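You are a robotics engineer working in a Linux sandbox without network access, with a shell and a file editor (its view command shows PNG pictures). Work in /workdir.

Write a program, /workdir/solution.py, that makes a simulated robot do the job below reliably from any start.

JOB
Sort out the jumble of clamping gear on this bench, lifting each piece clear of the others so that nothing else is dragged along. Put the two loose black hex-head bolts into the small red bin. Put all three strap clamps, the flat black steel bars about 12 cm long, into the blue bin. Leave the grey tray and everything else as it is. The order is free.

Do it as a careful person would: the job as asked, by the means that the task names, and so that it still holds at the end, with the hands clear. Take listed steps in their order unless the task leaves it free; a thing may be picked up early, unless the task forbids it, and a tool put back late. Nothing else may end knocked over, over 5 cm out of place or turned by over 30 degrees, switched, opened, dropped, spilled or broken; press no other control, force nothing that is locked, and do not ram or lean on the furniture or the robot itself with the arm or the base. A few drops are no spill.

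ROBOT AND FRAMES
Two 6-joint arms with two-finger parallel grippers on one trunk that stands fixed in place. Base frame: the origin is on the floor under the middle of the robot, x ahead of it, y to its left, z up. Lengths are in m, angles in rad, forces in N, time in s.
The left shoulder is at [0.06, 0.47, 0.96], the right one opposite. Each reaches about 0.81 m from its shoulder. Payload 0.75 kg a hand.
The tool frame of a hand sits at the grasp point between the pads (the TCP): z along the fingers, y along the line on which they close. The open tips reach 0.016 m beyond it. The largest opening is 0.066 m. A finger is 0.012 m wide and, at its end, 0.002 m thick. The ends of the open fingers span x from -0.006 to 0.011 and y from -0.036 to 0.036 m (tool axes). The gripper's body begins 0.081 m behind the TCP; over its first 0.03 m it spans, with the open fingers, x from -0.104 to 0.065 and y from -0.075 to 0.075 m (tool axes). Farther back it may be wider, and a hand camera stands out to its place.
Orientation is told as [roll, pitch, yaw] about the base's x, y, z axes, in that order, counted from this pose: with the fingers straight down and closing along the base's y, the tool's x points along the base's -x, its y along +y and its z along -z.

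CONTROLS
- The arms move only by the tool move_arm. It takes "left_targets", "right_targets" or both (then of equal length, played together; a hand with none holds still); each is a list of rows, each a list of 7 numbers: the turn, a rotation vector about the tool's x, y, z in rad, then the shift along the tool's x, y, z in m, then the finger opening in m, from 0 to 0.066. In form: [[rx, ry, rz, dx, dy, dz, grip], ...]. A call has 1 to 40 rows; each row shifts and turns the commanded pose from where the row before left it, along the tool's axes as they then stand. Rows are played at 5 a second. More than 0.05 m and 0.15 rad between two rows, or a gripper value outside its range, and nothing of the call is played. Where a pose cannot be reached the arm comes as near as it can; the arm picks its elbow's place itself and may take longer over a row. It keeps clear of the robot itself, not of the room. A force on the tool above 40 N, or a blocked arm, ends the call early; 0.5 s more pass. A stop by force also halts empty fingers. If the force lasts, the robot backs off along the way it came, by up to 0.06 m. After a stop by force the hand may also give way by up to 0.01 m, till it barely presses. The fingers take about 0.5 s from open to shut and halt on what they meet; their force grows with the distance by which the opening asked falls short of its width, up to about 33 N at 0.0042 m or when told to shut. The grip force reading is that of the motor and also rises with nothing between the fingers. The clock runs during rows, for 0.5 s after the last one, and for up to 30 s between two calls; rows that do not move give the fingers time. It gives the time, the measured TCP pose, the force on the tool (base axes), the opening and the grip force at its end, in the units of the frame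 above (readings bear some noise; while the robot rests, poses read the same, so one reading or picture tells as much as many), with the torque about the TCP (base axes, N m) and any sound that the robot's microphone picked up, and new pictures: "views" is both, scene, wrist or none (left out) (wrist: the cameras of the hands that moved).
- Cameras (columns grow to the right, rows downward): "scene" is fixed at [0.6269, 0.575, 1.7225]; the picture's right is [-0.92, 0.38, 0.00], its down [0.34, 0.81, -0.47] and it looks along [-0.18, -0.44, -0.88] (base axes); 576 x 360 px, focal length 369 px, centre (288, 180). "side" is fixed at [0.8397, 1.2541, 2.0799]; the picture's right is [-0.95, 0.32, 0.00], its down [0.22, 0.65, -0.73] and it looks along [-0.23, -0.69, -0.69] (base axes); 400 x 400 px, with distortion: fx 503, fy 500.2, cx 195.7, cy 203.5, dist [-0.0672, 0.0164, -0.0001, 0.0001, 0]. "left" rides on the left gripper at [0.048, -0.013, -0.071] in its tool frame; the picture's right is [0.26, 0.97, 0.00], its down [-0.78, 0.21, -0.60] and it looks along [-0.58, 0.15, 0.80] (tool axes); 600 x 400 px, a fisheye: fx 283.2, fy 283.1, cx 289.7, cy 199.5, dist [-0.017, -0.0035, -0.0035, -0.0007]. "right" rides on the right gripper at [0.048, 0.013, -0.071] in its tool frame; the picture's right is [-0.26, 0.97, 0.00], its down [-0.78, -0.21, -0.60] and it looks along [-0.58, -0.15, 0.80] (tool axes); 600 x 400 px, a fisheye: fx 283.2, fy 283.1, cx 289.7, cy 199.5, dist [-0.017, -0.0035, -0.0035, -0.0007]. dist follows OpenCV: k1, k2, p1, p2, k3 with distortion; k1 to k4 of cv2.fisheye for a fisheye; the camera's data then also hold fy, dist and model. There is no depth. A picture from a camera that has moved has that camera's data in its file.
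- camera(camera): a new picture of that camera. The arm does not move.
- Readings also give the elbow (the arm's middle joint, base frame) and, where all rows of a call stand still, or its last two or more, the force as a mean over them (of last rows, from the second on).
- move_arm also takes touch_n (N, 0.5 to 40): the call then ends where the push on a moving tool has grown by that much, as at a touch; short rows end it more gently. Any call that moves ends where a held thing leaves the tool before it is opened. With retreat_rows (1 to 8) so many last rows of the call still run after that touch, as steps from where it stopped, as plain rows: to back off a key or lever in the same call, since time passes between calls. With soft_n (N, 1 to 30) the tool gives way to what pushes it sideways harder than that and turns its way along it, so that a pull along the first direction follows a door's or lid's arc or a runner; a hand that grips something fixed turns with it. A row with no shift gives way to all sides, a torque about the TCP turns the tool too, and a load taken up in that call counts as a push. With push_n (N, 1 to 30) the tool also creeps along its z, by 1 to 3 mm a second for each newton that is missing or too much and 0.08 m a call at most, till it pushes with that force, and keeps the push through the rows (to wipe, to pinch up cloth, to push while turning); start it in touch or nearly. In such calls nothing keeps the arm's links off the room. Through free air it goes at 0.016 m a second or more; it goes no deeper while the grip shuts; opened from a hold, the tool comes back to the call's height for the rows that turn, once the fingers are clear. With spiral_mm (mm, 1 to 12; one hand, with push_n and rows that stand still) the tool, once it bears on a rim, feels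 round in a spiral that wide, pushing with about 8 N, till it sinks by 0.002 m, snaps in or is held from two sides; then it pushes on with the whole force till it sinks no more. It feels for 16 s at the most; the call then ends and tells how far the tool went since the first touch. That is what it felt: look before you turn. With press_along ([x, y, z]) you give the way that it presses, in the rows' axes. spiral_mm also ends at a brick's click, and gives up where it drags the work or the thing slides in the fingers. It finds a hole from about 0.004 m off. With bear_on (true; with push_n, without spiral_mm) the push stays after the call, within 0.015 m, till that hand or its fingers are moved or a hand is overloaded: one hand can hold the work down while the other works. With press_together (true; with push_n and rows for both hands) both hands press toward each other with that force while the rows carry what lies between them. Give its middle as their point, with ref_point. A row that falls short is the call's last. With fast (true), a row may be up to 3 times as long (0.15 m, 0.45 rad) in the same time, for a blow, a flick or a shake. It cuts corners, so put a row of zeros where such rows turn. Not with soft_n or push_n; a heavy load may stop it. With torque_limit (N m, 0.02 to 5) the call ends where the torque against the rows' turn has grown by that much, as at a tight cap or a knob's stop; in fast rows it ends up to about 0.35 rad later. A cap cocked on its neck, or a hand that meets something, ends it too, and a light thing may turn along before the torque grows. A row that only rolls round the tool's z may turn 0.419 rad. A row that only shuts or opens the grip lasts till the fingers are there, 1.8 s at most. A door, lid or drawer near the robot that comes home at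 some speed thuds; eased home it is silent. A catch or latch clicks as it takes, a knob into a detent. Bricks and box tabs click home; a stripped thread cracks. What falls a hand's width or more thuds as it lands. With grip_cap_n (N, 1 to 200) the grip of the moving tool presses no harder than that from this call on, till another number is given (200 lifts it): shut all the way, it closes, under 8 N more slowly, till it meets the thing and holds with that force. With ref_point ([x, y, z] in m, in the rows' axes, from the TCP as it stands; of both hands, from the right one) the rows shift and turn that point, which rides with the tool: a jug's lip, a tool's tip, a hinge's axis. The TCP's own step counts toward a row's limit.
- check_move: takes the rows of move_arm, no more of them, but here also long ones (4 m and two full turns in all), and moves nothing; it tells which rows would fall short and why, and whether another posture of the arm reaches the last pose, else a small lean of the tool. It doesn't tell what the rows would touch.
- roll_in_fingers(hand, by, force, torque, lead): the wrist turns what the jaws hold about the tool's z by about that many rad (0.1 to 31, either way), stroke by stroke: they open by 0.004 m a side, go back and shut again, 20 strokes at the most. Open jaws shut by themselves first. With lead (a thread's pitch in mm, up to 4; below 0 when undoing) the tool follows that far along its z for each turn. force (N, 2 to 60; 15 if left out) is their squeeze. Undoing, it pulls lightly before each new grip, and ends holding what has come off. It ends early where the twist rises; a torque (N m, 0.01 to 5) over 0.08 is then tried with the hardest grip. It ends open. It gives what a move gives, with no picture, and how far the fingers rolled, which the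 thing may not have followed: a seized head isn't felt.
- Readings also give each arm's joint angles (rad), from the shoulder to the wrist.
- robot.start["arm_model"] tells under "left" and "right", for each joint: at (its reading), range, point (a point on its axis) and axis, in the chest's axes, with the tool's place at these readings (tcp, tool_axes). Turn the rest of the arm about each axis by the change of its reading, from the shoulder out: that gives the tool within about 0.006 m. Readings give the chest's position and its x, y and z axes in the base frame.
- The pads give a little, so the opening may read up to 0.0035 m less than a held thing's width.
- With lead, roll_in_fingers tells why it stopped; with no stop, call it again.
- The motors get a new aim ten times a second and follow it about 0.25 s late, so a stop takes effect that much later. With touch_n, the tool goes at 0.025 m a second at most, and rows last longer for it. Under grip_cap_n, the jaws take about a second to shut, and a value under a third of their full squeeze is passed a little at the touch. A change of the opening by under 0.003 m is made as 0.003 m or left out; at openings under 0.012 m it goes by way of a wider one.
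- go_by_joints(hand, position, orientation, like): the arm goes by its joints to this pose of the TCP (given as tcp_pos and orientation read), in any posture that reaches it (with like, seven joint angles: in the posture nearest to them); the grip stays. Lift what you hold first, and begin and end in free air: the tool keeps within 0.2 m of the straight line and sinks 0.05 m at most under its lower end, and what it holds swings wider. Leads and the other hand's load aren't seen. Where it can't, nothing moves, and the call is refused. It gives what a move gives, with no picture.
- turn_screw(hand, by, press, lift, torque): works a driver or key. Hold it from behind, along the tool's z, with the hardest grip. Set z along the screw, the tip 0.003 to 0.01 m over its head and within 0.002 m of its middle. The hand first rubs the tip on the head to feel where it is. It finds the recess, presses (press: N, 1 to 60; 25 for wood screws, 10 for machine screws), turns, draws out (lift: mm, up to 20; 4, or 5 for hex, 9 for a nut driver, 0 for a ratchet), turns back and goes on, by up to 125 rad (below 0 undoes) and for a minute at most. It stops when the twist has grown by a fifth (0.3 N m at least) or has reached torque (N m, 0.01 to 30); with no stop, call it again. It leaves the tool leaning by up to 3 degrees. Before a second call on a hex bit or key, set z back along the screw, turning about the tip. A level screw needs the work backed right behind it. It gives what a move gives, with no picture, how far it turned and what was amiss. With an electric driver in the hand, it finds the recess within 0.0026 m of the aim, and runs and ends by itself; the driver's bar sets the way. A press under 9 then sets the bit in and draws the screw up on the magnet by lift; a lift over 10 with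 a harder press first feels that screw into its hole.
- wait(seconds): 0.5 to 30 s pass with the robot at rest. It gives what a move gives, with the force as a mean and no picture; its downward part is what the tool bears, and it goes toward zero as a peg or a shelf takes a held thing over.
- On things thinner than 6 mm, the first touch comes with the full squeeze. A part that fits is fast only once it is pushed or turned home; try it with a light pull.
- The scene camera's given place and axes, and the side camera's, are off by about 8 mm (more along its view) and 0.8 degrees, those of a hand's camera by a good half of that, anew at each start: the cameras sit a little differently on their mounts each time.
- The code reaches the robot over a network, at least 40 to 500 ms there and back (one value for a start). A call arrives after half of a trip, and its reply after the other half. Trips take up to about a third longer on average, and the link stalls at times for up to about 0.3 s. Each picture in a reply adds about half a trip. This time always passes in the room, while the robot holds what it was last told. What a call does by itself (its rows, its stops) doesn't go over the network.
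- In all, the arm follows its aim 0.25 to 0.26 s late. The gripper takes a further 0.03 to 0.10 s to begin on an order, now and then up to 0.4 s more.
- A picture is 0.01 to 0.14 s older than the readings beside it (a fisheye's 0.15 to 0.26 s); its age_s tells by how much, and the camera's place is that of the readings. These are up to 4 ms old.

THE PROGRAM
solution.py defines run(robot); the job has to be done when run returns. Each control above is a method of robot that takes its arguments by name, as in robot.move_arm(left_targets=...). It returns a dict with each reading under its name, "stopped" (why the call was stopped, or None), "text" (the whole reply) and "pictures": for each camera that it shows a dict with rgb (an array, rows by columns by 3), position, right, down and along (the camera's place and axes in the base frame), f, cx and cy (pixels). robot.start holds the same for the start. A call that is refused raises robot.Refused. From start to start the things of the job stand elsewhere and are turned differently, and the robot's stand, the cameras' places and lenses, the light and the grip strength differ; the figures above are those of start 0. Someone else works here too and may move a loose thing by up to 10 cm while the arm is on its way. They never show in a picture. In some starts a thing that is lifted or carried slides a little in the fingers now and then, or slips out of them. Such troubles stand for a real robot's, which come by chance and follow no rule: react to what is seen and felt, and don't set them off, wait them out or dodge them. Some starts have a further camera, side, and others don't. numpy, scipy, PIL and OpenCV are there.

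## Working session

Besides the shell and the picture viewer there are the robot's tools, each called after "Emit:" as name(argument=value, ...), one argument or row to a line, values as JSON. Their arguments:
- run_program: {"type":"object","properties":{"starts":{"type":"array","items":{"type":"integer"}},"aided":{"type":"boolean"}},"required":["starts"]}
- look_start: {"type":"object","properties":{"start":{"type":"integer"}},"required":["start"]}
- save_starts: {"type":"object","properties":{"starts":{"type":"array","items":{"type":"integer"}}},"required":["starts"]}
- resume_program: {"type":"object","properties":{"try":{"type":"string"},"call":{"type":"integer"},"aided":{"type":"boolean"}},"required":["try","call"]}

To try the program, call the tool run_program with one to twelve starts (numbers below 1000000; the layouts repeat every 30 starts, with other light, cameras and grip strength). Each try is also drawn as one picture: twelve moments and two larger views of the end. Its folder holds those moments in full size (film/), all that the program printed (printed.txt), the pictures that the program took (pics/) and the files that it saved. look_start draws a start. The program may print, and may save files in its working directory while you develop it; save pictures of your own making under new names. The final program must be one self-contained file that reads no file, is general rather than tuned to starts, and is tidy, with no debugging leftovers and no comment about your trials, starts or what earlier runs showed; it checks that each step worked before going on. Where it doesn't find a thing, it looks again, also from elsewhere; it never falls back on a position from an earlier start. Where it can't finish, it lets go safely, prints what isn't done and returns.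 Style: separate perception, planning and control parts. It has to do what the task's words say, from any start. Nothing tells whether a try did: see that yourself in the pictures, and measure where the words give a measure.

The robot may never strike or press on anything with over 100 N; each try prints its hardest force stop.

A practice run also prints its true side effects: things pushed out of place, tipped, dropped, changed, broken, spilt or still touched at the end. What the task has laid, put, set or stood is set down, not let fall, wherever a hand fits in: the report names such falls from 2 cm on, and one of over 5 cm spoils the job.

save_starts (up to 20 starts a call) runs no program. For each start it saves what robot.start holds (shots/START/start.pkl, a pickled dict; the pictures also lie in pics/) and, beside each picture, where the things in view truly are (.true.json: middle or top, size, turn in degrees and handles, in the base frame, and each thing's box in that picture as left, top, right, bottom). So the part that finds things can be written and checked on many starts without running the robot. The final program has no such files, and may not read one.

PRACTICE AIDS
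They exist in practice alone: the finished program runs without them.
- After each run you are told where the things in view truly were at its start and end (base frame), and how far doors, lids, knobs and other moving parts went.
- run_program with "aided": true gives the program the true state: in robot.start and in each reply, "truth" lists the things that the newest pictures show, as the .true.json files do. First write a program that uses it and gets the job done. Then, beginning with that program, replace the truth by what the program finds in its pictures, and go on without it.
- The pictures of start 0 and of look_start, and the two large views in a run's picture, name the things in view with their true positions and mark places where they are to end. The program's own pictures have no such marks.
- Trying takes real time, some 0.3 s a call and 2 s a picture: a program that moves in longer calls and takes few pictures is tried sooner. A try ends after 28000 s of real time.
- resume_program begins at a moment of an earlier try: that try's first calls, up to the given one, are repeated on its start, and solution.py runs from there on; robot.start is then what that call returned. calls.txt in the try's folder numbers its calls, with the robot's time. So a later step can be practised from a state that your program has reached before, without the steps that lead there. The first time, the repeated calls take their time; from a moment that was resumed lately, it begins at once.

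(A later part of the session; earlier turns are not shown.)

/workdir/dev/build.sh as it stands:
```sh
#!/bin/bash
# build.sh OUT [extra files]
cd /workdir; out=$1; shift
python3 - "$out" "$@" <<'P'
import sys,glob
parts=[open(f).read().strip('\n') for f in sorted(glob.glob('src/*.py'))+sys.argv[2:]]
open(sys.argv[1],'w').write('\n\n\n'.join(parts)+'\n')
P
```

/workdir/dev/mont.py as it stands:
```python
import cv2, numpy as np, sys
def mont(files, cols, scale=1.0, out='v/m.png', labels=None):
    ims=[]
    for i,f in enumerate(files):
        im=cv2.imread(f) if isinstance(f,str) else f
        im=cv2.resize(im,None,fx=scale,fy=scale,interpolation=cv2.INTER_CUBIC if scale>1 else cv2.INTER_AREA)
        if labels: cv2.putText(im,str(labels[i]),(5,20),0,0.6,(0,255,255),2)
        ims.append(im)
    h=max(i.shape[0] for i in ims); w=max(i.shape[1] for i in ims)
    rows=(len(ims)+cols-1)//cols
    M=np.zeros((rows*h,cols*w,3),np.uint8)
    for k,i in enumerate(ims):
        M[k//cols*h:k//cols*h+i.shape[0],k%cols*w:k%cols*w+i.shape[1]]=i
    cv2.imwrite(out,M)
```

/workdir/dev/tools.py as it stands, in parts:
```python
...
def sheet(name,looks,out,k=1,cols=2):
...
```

```bash
cd /workdir && cp dev/safe_033.py solution.py && cut -c1-260 runs/035_start223/out.txt | head -40; export OMP_NUM_THREADS=1; dev/build.sh dev/sol.py; cd dev && python3 -c "
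from tools import *
sheet('035_start223',[0,1],'a223.png',k=1.5)
"
```

```text
FIXTURES ['[ 485 -146  776] -119', '[393 -12 776] 90', '[605 279 776] 37', '[ 432 -373  776] 1'] 17s
    r c1 t23 q [ 146  422 1505] e [ -4   2   5  12   0 -10] mm [-2  0 -2] F 17 w 0.066
FACE [394 -21 776]
    l c2 t26 q [-1104   719  1113] e [-2  6 -9  8  7  3] mm [ 1  0 -1] F 17 w 0.066
  look 0 c3 [333  19 919] [-2  6 -2 22 61 11] tray:0.63 1.5s
FACE [394 -21 776]
    l c4 t31 q [-839  823  907] e [ 1  2 -5  0  2 -6] mm [1 0 0] F 22 w 0.066
  look 1 c5 [417  34 927] [-7  5 -2  6 72 24] tray:0.80 1.8s
      cand 2 0.57 [370  20 797] 88; 0.54 [433  19 797] 86; 0.51 [370  26 797] -90; 0.48 [364  20 797] 89
      cand 2 0.66 [426 -76 790] -71; 0.65 [367 -82 790] -120; 0.62 [428 -80 790] -73; 0.59 [430 -88 790] -69
PLACE b4 [426 -76 790] -71
      cand 2 0.58 [370  19 797] 88; 0.56 [433  19 797] 86; 0.48 [372  20 797] 83; 0.48 [370  25 797] -90
      cand 2 0.67 [368 -83 790] -120; 0.61 [370 -81 790] -122; 0.53 [371 -83 790] -112; 0.50 [363 -90 790] -118
PLACE b3 [368 -83 790] -120
      cand 2 0.60 [370  19 796] 88; 0.56 [433  19 797] 85; 0.54 [432  19 797] 86; 0.49 [372  20 797] 83
PLACE s2 [370  19 796] 88
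      cand 1 0.73 [365  19 797] 89; 0.59 [364  25 789] -92 z[-0. -1. -0.]; 0.58 [370  19 797] 83; 0.58 [365  24 797] -93
LOSE s2
PLACE s2 [365  19 797] 89
Traceback (most recent call last):
  File "solution.py", line 2428, in run
    try: JOB.append(Job(Tap(robot))); (main(JOB[0]) if 'main' in globals() else JOB[0].run())
                                                                                ~~~~~~~~~~^^
  File "solution.py", line 2357, in run
    self.repeat([self.recover, self.unfold, self.survey, self.unload, lambda: self.seek(False),
    ~~~~~~~~~~~^^^^^^^^^^^^^^^^^^^^^^^^^^^^^^^^^^^^^^^^^^^^^^^^^^^^^^^^^^^^^^^^^^^^^^^^^^^^^^^^
  File "solution.py", line 2349, in repeat
    if not any(step() for step in steps):
           ~~~^^^^^^^^^^^^^^^^^^^^^^^^^^
  File "solution.py", line 2349, in <genexpr>
    if not any(step() for step in steps):
               ~~~~^^
  File "solution.py", line 2357, in <lambda>
    self.repeat([self.recover, self.unfold, self.survey, self.unload, lambda: self.seek(False),
                                                                              ~~~~~~~~~^^^^^^^
  File "solution.py", line 2400, in g
    try: return f(s,*a,**k)
                ~^^^^^^^^^^
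```

View /workdir/v/a223.png

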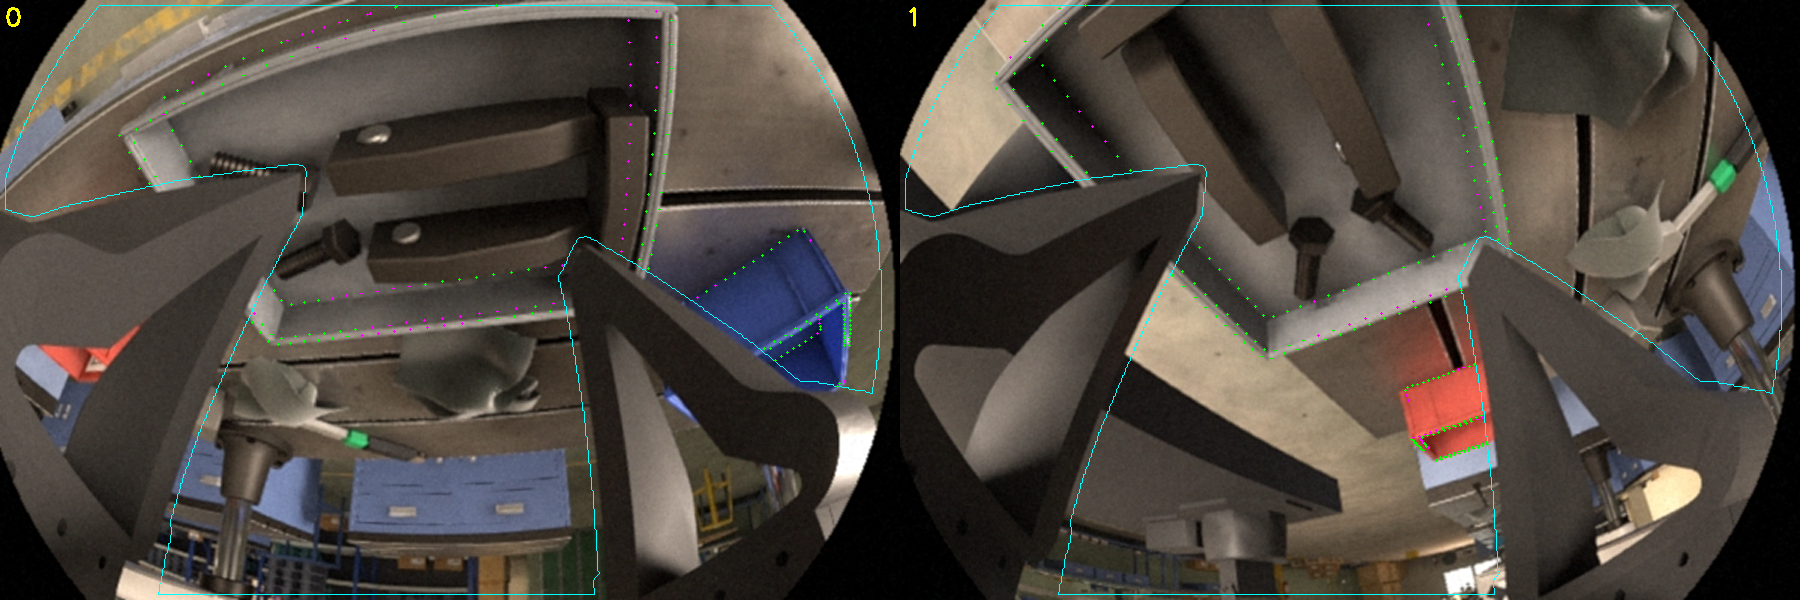

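```bash
cd /workdir && cat src/30_view.py src/40_estimate.py src/60_arm.py
```

```text
# --------------------------------------------------------------------------------------
# Perception: pictures and edges
# --------------------------------------------------------------------------------------

DIRECTIONS = 12
FISHEYE_RADIUS = 298
END_ON = 0.94  # an edge that points at the eye more than this tells nothing
PLAIN_COLOUR = np.array([-0.057, 0.04])  # the usual blueness and redness of the bench and room


def sample(image, pixels):
    """The image's values at an array of (column, row) places."""
    flat = np.clip(pixels.reshape(-1, 2), -1e4, 1e4).astype(np.float32)
    padded = np.concatenate([flat, np.zeros((1024 - len(flat) % 1024, 2), np.float32)])
    values = cv2.remap(image, padded.reshape(-1, 1024, 2), None, cv2.INTER_LINEAR,
                       borderMode=cv2.BORDER_REPLICATE)
    values = values.reshape(len(padded), *image.shape[2:])[:len(flat)]
    return values.reshape(pixels.shape[:-1] + image.shape[2:])


def colour_layers(rgb):
    """Brightness, blueness and redness as logarithms, so that contrast ignores exposure.

    The camera's own colour cast is taken out by how it shows the plain things.
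    """
    r, g, b = cv2.split(cv2.GaussianBlur(np.asarray(rgb, np.float32), (0, 0), 0.7) + 12)
    brightness = np.log((r + g + b) / 3)
    colour = np.dstack([np.log(2 * b / (r + g)), np.log(2 * r / (g + b))]) * 0.7
    colour = cv2.GaussianBlur(colour, (0, 0), 0.7)
    plain = (colour.max(2) < 0.25) & (brightness > 3.4)
    if plain.any():
        colour += PLAIN_COLOUR - np.median(colour[plain], axis=0)
    return np.dstack([brightness, colour])


def tints_of(layers):
    """Measures of colour by which things stand out. Black steel is dark, or brown where lit."""
    brightness, blueness, redness = cv2.split(layers)
    coolness = cv2.GaussianBlur(blueness - redness, (0, 0), 1.2)
    return {"light": brightness, "dark": -brightness, "blue": 1.4 * blueness, "red": 1.4 * redness,
            "cool": coolness, "steel": -brightness - 5 * np.minimum(np.abs(coolness + 0.29), 0.38)}


def grain_of(layers, area):
    """For each pixel, the slope of the layers that mere noise gives."""
    level = np.exp(cv2.blur(layers[..., 0], (5, 5)))
    slopes = cv2.blur(np.gradient(layers, axis=1), (1, 3))
    return np.percentile((np.linalg.norm(slopes, axis=2) * level)[area], 35) / level


def edge_distances(layers, grain, blur):
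    """For each direction, how many pixels it is to an edge whose normal lies that way."""
    smooth = cv2.GaussianBlur(layers, (0, 0), blur)
    dx, dy = (cv2.Sobel(smooth, cv2.CV_32F, i, 1 - i) / 8 for i in (1, 0))
    strongest, gain = (dx ** 2 + dy ** 2).argmax(2)[..., None], 100 / np.maximum(grain, 0.01)
    dx, dy = (np.take_along_axis(d, strongest, 2)[..., 0] * gain for d in (dx, dy))
    edges = cv2.Canny(dx.astype(np.int16), dy.astype(np.int16), 130, 300, L2gradient=True) > 0
    way, maps = np.arctan2(dy, dx) / np.pi * DIRECTIONS, []
    for k in range(DIRECTIONS):
        off = np.abs((way - k + DIRECTIONS / 2) % DIRECTIONS - DIRECTIONS / 2)
        blank = ~(edges & (off < 1.1))
        maps.append(cv2.distanceTransform(blank.astype(np.uint8), cv2.DIST_L2, 3))
    return np.minimum(maps, 100.0)


def faces_in_front(corners):
    """The triangles around that part of a convex body which lies in front of the camera."""
    front, back = corners[corners[:, 2] > 0], corners[corners[:, 2] <= 0, None]
    if not len(front):
        return np.zeros((0, 3, 3))
    cuts = front + (back - front) * front[:, 2:] / (front[:, 2:] - back[..., 2:])
    corners = np.vstack([front, *cuts])
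    return corners[ConvexHull(corners, qhull_options="QJ").simplices]


class View:
    """One picture and its lens. Points are given in the camera's frame."""

    def __init__(self, picture):
        self.rgb = np.asarray(picture["rgb"], np.uint8)
        axes = np.array([picture["right"], picture["down"], picture["along"]], float).T
        self.given_pose = make_pose(picture["position"], Rotation.from_matrix(axes).as_matrix())
        self.pose = self.given_pose
        self.focal = np.array([picture["f"], picture.get("fy", picture["f"])])
        self.centre = np.array([picture["cx"], picture["cy"]])
        self.fisheye = picture.get("model") == "fisheye"
        self.dist = np.asarray(picture.get("dist", np.zeros(5)), float)
        rows, columns = self.rgb.shape[:2]
        self.grid = np.dstack(np.meshgrid(np.arange(columns), np.arange(rows)))
        self.lens_area = np.zeros((rows, columns), bool)
        self.lens_area[3:-3, 3:-3] = True
        if self.fisheye:
            self.lens_area &= np.linalg.norm(self.grid - self.centre, axis=2) < FISHEYE_RADIUS
        self.clear = self.lens_area
        self.layers = colour_layers(self.rgb)
        self.grain = grain_of(self.layers, self.lens_area)
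        self.edge_distances = edge_distances(self.layers, self.grain, 0.9 if self.fisheye else 0.4)
        self.tints = tints_of(self.layers)

    def pixels(self, points):
        k = self.dist
        if self.fisheye:
            off_axis = np.hypot(points[..., :1], points[..., 1:2]) + 1e-12
            angle = np.minimum(np.arctan2(off_axis, points[..., 2:]), 1.4)
            s = angle ** 2
            bent = angle * (1 + s * (k[0] + s * (k[1] + s * (k[2] + s * k[3]))))
            return points[..., :2] * (bent / off_axis) * self.focal + self.centre
        plane = points[..., :2] / np.maximum(points[..., 2:], 1e-3)
        s = np.minimum((plane ** 2).sum(-1, keepdims=True), 1.0)
        return plane * (1 + s * (k[0] + s * (k[1] + s * k[4]))) * self.focal + self.centre

    def cells(self, pixels):
        rows, columns = self.clear.shape
        return (np.clip(pixels[..., 1] + 0.5, 0, rows - 1).astype(int),
                np.clip(pixels[..., 0] + 0.5, 0, columns - 1).astype(int))

    def shows(self, pixels):
        return self.clear[self.cells(pixels)]

    def cover(self, solids, pose, margin=0):
        """The pixels that solids cover, their pose being given in the camera's frame."""
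        mask = np.zeros(self.clear.shape, np.uint8)
        steps = np.linspace(0, 1, 8, endpoint=False)[:, None]
        for solid in solids:
            faces = faces_in_front(carry(pose, solid.corners))[:, :, None]
            rims = self.pixels(faces + (np.roll(faces, -1, 1) - faces) * steps)
            for rim in np.clip(rims, -3000, 3000).round().astype(np.int32):
                cv2.fillPoly(mask, [rim.reshape(-1, 2)], 1)
        disc = cv2.getStructuringElement(cv2.MORPH_ELLIPSE, (2 * margin + 1,) * 2)
        return cv2.dilate(mask, disc) > 0

    def without(self, things):
        """The same view with the pixels of some things left out."""
        view = copy.copy(self)
        for thing in things:
            pose = inverse(self.pose) @ thing.pose
            view.clear = view.clear & ~self.cover(thing.shape.solids, pose, 2)
        return view

    def lines(self, points, tangents):
        """The pixels of edge points, and the edges' normals there."""
        pixels = self.pixels(points)
        return pixels, unit(self.pixels(points + 1e-3 * tangents) - pixels)[..., ::-1] * (-1, 1)

    def edge_gaps(self, pixels, normals):
        """How far it is from each pixel to an edge with that normal, and whether it is in view."""
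        way = np.round(np.arctan2(normals[..., 1], normals[..., 0]) / np.pi * DIRECTIONS)
        cells = self.cells(pixels)
        return self.edge_distances[(way.astype(int) % DIRECTIONS, *cells)], self.clear[cells]


class Outline:
    """The edge points of a shape that a view shows, given what stands in the way."""

    def __init__(self, view, shape, pose, others=()):
        self.view, self.tint, self.play = view, shape.tint, shape.play
        eye = view.pose[:3, 3]
        sight = unit(shape.points - carry(inverse(pose), eye[None]))
        slants = [(face * sight).sum(1) for face in shape.faces]
        first, second = slants[0] < 0, slants[1] < 0
        border = first != second
        kept = border | (shape.sharp & (np.maximum(*slants) < -0.12))
        kept &= np.abs((shape.tangents * sight).sum(1)) < END_ON
        points, facing = carry(pose, shape.points), kept.sum()
        kept &= view.shows(view.pixels(carry(inverse(view.pose), points)))
        for other, at, grown in [(shape, pose, -7e-4)] + [(o.shape, o.pose, 1e-3) for o in others]:
            index = np.flatnonzero(kept)
            local = carry(inverse(at), np.vstack([eye, points[index]]))
            for solid in other.solids:
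                kept[index[solid.hides(local[0], local[1:], grown)]] = False
        self.points, self.border = points[kept], border[kept]
        self.lengthwise = shape.lengthwise[kept]
        self.tinted = self.border & (shape.polarity[kept] > 0)
        self.share_in_view = kept.sum() / max(facing, 1)
        self.tangents = shape.tangents[kept] @ pose[:3, :3].T
        outward = (shape.faces[0] + shape.faces[1])[kept] @ pose[:3, :3].T
        across = unit(np.cross(self.tangents, self.points - eye))
        self.across = across * np.where((across * outward).sum(1, keepdims=True) < 0, -1, 1)

    def match(self, reach):
        """Pairs each point with an edge of the picture some `reach` pixels from it at most."""
        view = self.view
        to_camera = inverse(view.pose)
        here, ahead, beside = (view.pixels(carry(to_camera, self.points + 1e-4 * step))
                               for step in (0.0, self.tangents, self.across))
        along = unit(ahead - here)
        normal = along[:, ::-1] * [1, -1]
        scale = ((beside - here) * normal).sum(1) / 1e-4
        normal *= np.sign(scale)[:, None]
        self.pixels, self.normal, self.scale = here, normal, np.abs(scale) + 1e-9

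        steps = np.arange(-int(2.5 * reach) - 3, int(2.5 * reach) + 4)
        places = (here[:, None, None] + normal[:, None, None] * steps[:, None, None]
                  + along[:, None, None] * np.array([-1.5, 0, 1.5])[:, None])
        profile = sample(view.layers, places).mean(2)
        strength = np.linalg.norm(profile[:, :-2] - profile[:, 2:], axis=2) / 2
        left, mid, right = strength[:, :-2], strength[:, 1:-1], strength[:, 2:]
        faint = np.maximum(sample(view.grain, here)[:, None] * 3, 0.012)
        peak = (mid >= left) & (mid > right) & (mid > faint)
        quality = peak * mid / (mid + 0.04)
        if self.tint in view.tints:
            tint = sample(view.tints[self.tint], places).mean(2)
            expected = tint[:, 1:-3] - tint[:, 3:-1] > 0.5 * mid
            quality *= np.where(expected | ~self.tinted[:, None], 1.0, 0.3)
        sharpness = np.maximum(2 * mid - left - right, 1e-9)
        offsets = steps[2:-2] + peak * 0.5 * (right - left) / sharpness
        best = np.arange(len(here)), (quality * bell(offsets, reach)).argmax(1)
        self.offsets, self.quality = offsets[best], quality[best]
        self.weights = (self.quality / (1 + (self.offsets / reach) ** 2) ** 2
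                        / ((0.8 * reach / self.scale) ** 2 + 0.001 ** 2))
        return self

    def equations(self, origin):
        """How each point crosses its edge as the shape is nudged about origin."""
        return np.hstack([self.across, np.cross(self.points - origin, self.across)])

    def hits(self):
        """For each point, from 0 to 1, how well the picture bears it out."""
        near = bell(self.offsets, 0.9 + self.play * self.scale)
        return near * np.minimum(self.quality / 0.45, 1.0)


def support(outlines, unseen):
    """From 0 to 1, how well pictures bear a shape out. Its sides and its ends count alike."""
    hits, lengthwise, border = np.hstack([(o.hits(), o.lengthwise, o.border) for o in outlines])
    weights = np.array([lengthwise, 1 - lengthwise]) * (0.4 + 0.6 * border)
    return np.mean((weights @ hits + 3 * unseen) / (weights.sum(1) + 3))


def fit_pose(views, shape, pose, spread, others=(), reaches=(5, 3, 2, 1.5, 1.5)):
    """Pulls one shape onto the pictures' edges; spread is its doubt in the six ways to move."""
    start = pose
    stiffness = np.diag(np.asarray(spread, float) ** -2)
    for reach in reaches:
        firmness, pull = stiffness, -stiffness @ twist_between(start, pose)
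        for view in views:
            outline = Outline(view, shape, pose, others).match(reach)
            rows = outline.equations(pose[:3, 3])
            weighted = rows.T * outline.weights
            firmness = firmness + weighted @ rows
            pull += weighted @ (outline.offsets / outline.scale)
        pose = nudged(pose, np.linalg.solve(firmness, pull))
    return pose
# --------------------------------------------------------------------------------------
# Perception: one joint estimate of where cameras and things are
# --------------------------------------------------------------------------------------

def spread_of(shift, angle):
    return np.array([shift] * 3 + [angle] * 3)


def level_spread(shift, angle):
    """The doubt of a thing that rests on a level face."""
    return np.array([shift, shift, 1e-4, 1e-3, 1e-3, angle])


class Thing:
    """Something with a pose. While that is lost, last_seen and contents tell what was known."""

    def __init__(self, name, shape=None, pose=None):
        self.name, self.shape, self.pose = name, shape, pose
        self.last_seen, self.contents = None, {}


class Estimate:
    """A Kalman filter over the poses of things and cameras, fed with edges."""

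    def __init__(self, things):
        self.slots = {thing: slice(6 * i, 6 * i + 6) for i, thing in enumerate(things)}
        self.covariance = np.zeros((6 * len(things),) * 2)

    def place(self, thing, pose, spread):
        """Sets a thing's pose anew and forgets what was known of it."""
        self.covariance[self.slots[thing]] = self.covariance[:, self.slots[thing]] = 0
        thing.pose = pose
        self.loosen(thing, spread)

    def loosen(self, thing, spread):
        self.covariance[self.slots[thing], self.slots[thing]] += np.diag(np.square(spread))

    def doubt(self, thing):
        return self.covariance[self.slots[thing], self.slots[thing]]

    def saved(self):
        return self.covariance.copy(), {thing: thing.pose for thing in self.slots}

    def restore(self, saved):
        self.covariance = saved[0].copy()
        for thing, pose in saved[1].items():
            thing.pose = pose

    def aim(self, camera, outlines):
        """Searches a camera's doubt for the pose that explains most edges."""
        view = camera.view
        points = np.vstack([o.points for o in outlines])
        tangents = np.vstack([o.tangents for o in outlines])
        random = np.random.default_rng(0)
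        chosen = random.permutation(len(points))[:160]
        root = np.linalg.cholesky(self.doubt(camera))
        draws = np.vstack([np.zeros(6), 1.2 * random.normal(size=(2500, 6))])
        for tolerance, scatter in ((5.0, 0.45), (3.5, 0.22), (2.5, 0.1), (2.0, 0.0)):
            poses = nudged(camera.pose, draws @ root.T)
            to_camera = inverse(poses @ camera.mount)
            turned = tangents[chosen] @ to_camera[:, :3, :3].swapaxes(1, 2)
            gaps, shown = view.edge_gaps(*view.lines(carry(to_camera, points[chosen]), turned))
            scores = np.where(shown, bell(gaps, tolerance), 0.3).mean(1)
            order = np.argsort(0.002 * (draws ** 2).sum(1) - scores)[:25]
            parents = draws[order]
            children = parents.repeat(30, 0) + scatter * random.normal(size=(750, 6))
            draws = np.vstack([parents, children])
        return poses[order[0]]

    def absorb(self, camera, first_guess, things, blockers):
        """Fits the camera and the things together to one picture."""
        before = {thing: thing.pose for thing in self.slots if thing.pose is not None}
        view, size = camera.view, len(self.covariance)
        change = np.zeros(size)
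        change[self.slots[camera]] = twist_between(camera.pose, first_guess)
        camera.pose = first_guess
        for reach in (4, 3, 2, 1.5, 1.5) if view.fisheye else (2.5, 1.5, 1.2, 1.2):
            view.pose = camera.pose @ camera.mount
            firmness, pull = np.zeros((size, size)), np.zeros(size)
            for thing in things:
                outline = outline_of(view, thing, blockers).match(reach)
                rows = np.zeros((len(outline.points), size))
                rows[:, self.slots[thing]] = outline.equations(thing.pose[:3, 3])
                rows[:, self.slots[camera]] = -outline.equations(camera.pose[:3, 3])
                weighted = rows.T * outline.weights / 3
                firmness += weighted @ rows
                pull += weighted @ (outline.offsets / outline.scale)
            covariance = np.linalg.solve(np.eye(size) + self.covariance @ firmness, self.covariance)
            change = covariance @ (pull + firmness @ change)
            for thing, pose in before.items():
                thing.pose = nudged(pose, change[self.slots[thing]])
        self.covariance = (covariance + covariance.T) / 2
        view.pose = camera.pose @ camera.mount


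def outline_of(view, thing, blockers):
    return Outline(view, thing.shape, thing.pose, [b for b in blockers if b is not thing])


def find_mount(view, nominal, opening):
    """Where a hand's camera truly sits on the tool, from where it shows the fingers."""
    fingers = finger_shape(opening)
    view.pose = nominal
    outline = Outline(view, fingers, np.eye(4))
    steps = np.linspace(-0.016, 0.016, 19)
    shifts, to_camera = box(steps, steps, steps), inverse(nominal)
    points = carry(to_camera, outline.points[::3] + shifts[:, None])
    gaps, shown = view.edge_gaps(*view.lines(points, outline.tangents[::3] @ to_camera[:3, :3].T))
    scores = (bell(gaps, 3.5) * shown).mean(1) - 200 * (shifts ** 2).sum(1)
    fits = [fit_pose([view], fingers, make_pose(shifts[i]), spread_of(0.004, 0.006))
            for i in np.argsort(-scores)[:5]]
    pose = max(fits, key=lambda fit: Outline(view, fingers, fit).match(1.5).hits().sum())
    return inverse(pose) @ nominal
# --------------------------------------------------------------------------------------
# Planning: what an arm reaches
# --------------------------------------------------------------------------------------

SWIVEL, UPPER, ELBOW = range(3)
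STRETCHED = 0.8  # elbow bend under which the joints' friction reads as a large force
EASY_ELBOW = 0.55  # a load is carried with that much bend, where the hand can make up for it
FOREARM_POINTS = box((-0.02, 0.02), (-0.033, 0.033), np.linspace(0.06, 0.26, 9))
ELBOW_POINTS = np.array([(x - 0.05, y, 0.02) for x, y in ring(0.062, 16)])


class ArmModel:
    """Joints in order: swivel, upper arm, elbow, forearm roll, wrist bend, tool roll.

    Upper arm and elbow lower the tool as they grow. offset is the twist that leads from
    the tool's pose by the joints to its true pose.
    """

    def __init__(self, start, side):
        model = start["arm_model"][side]
        shoulder, elbow, wrist = np.array(model["point"])[[1, 3, 5]]
        self.shoulder, self.offset = shoulder + start["chest position"], np.zeros(6)
        self.upper, self.fore, self.hand = (
            np.linalg.norm(v) for v in (elbow - shoulder, wrist - elbow, model["tcp"] - wrist))
        ahead = np.cross(model["axis"][1], UP)
        crank = np.arctan2((elbow - shoulder) @ ahead, (elbow - shoulder) @ UP) - model["at"][1]
        self.limits = np.delete(np.array(model["range"]), 2, axis=0)
        self.limits[UPPER] = 0.2, self.limits[UPPER, 1] + crank  # chucks hang behind the shoulders
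        self.limits[ELBOW] = 0.27, self.limits[ELBOW, 1] - crank  # a straight elbow locks
        self.limits[4, 0] = 0.2  # a straight wrist would make both rolls swing

    def joints(self, poses):
        """The joint angles for tool poses, with the elbow up. Out of reach, it is straight."""
        poses = nudged(poses, -self.offset)
        wrist = poses[..., :3, 3] - self.hand * poses[..., :3, 2] - self.shoulder
        x, y, z = np.moveaxis(wrist, -1, 0)
        excess = (wrist ** 2).sum(-1) - self.upper ** 2 - self.fore ** 2
        elbow = angle_of(excess / (2 * self.upper * self.fore))
        upper = (np.arctan2(np.hypot(x, y), z)
                 - np.arctan2(self.fore * np.sin(elbow), self.upper + self.fore * np.cos(elbow)))
        return self.with_wrist(np.arctan2(y, x), upper, elbow, poses[..., :3, :3])

    @staticmethod
    def with_wrist(swivel, upper, elbow, axes):
        """The three given joint angles, followed by the three that give the tool these axes."""
        r = about(1, -upper - elbow) @ about(2, -swivel) @ axes
        return np.stack([swivel, upper, elbow, np.arctan2(r[..., 1, 2], r[..., 0, 2]),
                         angle_of(r[..., 2, 2]), np.arctan2(r[..., 2, 1], -r[..., 2, 0])], -1)

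    @staticmethod
    def tool_axes(joints):
        swivel, upper, elbow, roll, bend, twist = np.moveaxis(joints, -1, 0)
        return (about(2, swivel) @ about(1, upper + elbow)
                @ about(2, roll) @ about(1, bend) @ about(2, twist))

    def wrist_place(self, swivel, upper, elbow):
        """Where the wrist is, seen from the shoulder."""
        links = self.upper * about(1, upper) + self.fore * about(1, upper + elbow)
        return (about(2, swivel) @ links)[..., 2]

    def tool_pose(self, joints):
        axes = self.tool_axes(joints)
        wrist = self.shoulder + self.wrist_place(*np.moveaxis(joints, -1, 0)[:3])
        return nudged(make_pose(wrist + self.hand * axes[..., 2], axes), self.offset)

    def swept(self, joints, points):
        """Where points of the tool's frame, the forearm and the elbow are in some postures."""
        swivel, upper, elbow = np.moveaxis(joints, -1, 0)[:3]
        upper_arm, forearm = about(2, swivel) @ about(1, np.array([upper, upper + elbow]))
        place = self.shoulder + self.upper * upper_arm[..., 2]
        return np.concatenate([carry(self.tool_pose(joints), points),
                               carry(make_pose(place, forearm), FOREARM_POINTS),
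                               carry(make_pose(place, upper_arm), ELBOW_POINTS)], -2)

    def leeway(self, joints):
        """The angle that is left to the nearest end of a joint's range."""
        return np.minimum(joints - self.limits[:, 0], self.limits[:, 1] - joints).min(-1)

    def strain(self, joints):
        """A cost for postures near the ends of the arm's reach; infinite beyond them."""
        leeway = self.leeway(joints)
        stretch = np.maximum((STRETCHED + 0.05, 0.5) - joints[..., ELBOW, None], 0) ** 2 @ (3, 70)
        return np.where(leeway > 0, np.maximum(1 - leeway / 0.2, 0) ** 2 + stretch, np.inf)

    def hand_in_plane(self, joints):
        """From the wrist to the tool in the arm's plane, as a complex number: up, and outward."""
        axes = about(2, -joints[..., SWIVEL]) @ self.tool_axes(joints)
        return self.hand * (axes[..., 2, 2] + 1j * axes[..., 0, 2])

    def leaning(self, joints, upper, elbow, lean):
        """A posture with another upper arm and elbow, and the hand turned in the arm's plane."""
        swivel = joints[..., SWIVEL]
        axes = about(2, swivel) @ about(1, lean) @ about(2, -swivel) @ self.tool_axes(joints)
        return self.with_wrist(swivel, upper, elbow, axes)

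    def with_upper_arm(self, joints, least):
        """The same tool position with the upper arm's angle kept above least; the hand leans."""
        upper, elbow, hand = joints[..., UPPER], joints[..., ELBOW], self.hand_in_plane(joints)
        held = np.maximum(upper, least)
        span = (self.upper * (np.exp(1j * upper) - np.exp(1j * held))
                + self.fore * np.exp(1j * (upper + elbow)) + hand)
        cosine = (self.fore ** 2 + abs(span) ** 2 - abs(hand) ** 2) / (2 * self.fore * abs(span))
        slope = np.angle(span) % (2 * np.pi) - angle_of(cosine)
        lean = np.angle((span - self.fore * np.exp(1j * slope)) / hand)
        leaning = self.leaning(joints, held, slope - held, lean)
        return np.where((held > upper)[..., None], leaning, joints)

    def with_elbow(self, joints, least):
        """The same tool position with the elbow's bend kept above least; the hand swings aside."""
        swivel, upper, elbow = np.moveaxis(joints, -1, 0)[:3]
        bent, axes = np.maximum(elbow, least), self.tool_axes(joints)
        tool = self.wrist_place(swivel, upper, elbow) + self.hand * axes[..., 2]
        x, y, z = np.moveaxis(tool, -1, 0)
        reach, _, height = np.moveaxis(self.wrist_place(0.0, upper, bent), -1, 0)
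        cosine = ((reach ** 2 + x ** 2 + y ** 2 + (z - height) ** 2 - self.hand ** 2)
                  / (2 * reach * np.hypot(x, y)))
        bearing = np.arctan2(y, x)
        swivel = bearing + np.copysign(angle_of(cosine), swivel - bearing)
        swing = np.cross(axes[..., 2], unit(tool - self.wrist_place(swivel, upper, bent)))
        swing = unit(swing) * np.arcsin(np.linalg.norm(swing, axis=-1, keepdims=True).clip(0, 1))
        return self.with_wrist(swivel, upper, bent, turn(swing) @ axes)

    def raised(self, joints, heights):
        """The tool lifted by the elbow. Where that would come too straight, the hand leans out."""
        upper, elbow, hand = joints[..., UPPER], joints[..., ELBOW], self.hand_in_plane(joints)
        wanted = np.cos(upper + elbow) + heights / self.fore
        slope = np.maximum(angle_of(wanted), upper + np.minimum(elbow, EASY_ELBOW))
        rest = (wanted - np.cos(slope)) * self.fore
        lean = angle_of((hand.real + rest) / abs(hand)) - np.angle(hand) % (2 * np.pi)
        return self.leaning(joints, upper, slope - upper, lean * (rest > 1e-6))

    def stepped(self, path):
        """A path on which a stretched arm moves its upper arm and elbow in turn, rising first.

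        Moved against each other there, their friction would add up to a stop on force.
        """
        steps = np.diff(path, axis=0)
        opposed = ((steps[:, UPPER] * steps[:, ELBOW] < -1e-6)
                   & (np.minimum(path[1:, ELBOW], path[:-1, ELBOW]) < STRETCHED))
        parts, first = [path[:1]], 0
        while first < len(steps):
            last = first + 1
            while (opposed[first] and last < len(steps) and opposed[last]
                   and abs(path[last + 1, ELBOW] - path[first, ELBOW]) < 0.17):
                last += 1
            if opposed[first]:
                middle = (path[first] + path[last]) / 2
                top = np.minimum(path[first], path[last])
                axes = self.tool_axes(middle)
                parts.append([self.with_wrist(middle[SWIVEL], top[UPPER], top[ELBOW], axes)])
            parts.append(path[last:last + 1])
            first = last
        return np.concatenate(parts)
```

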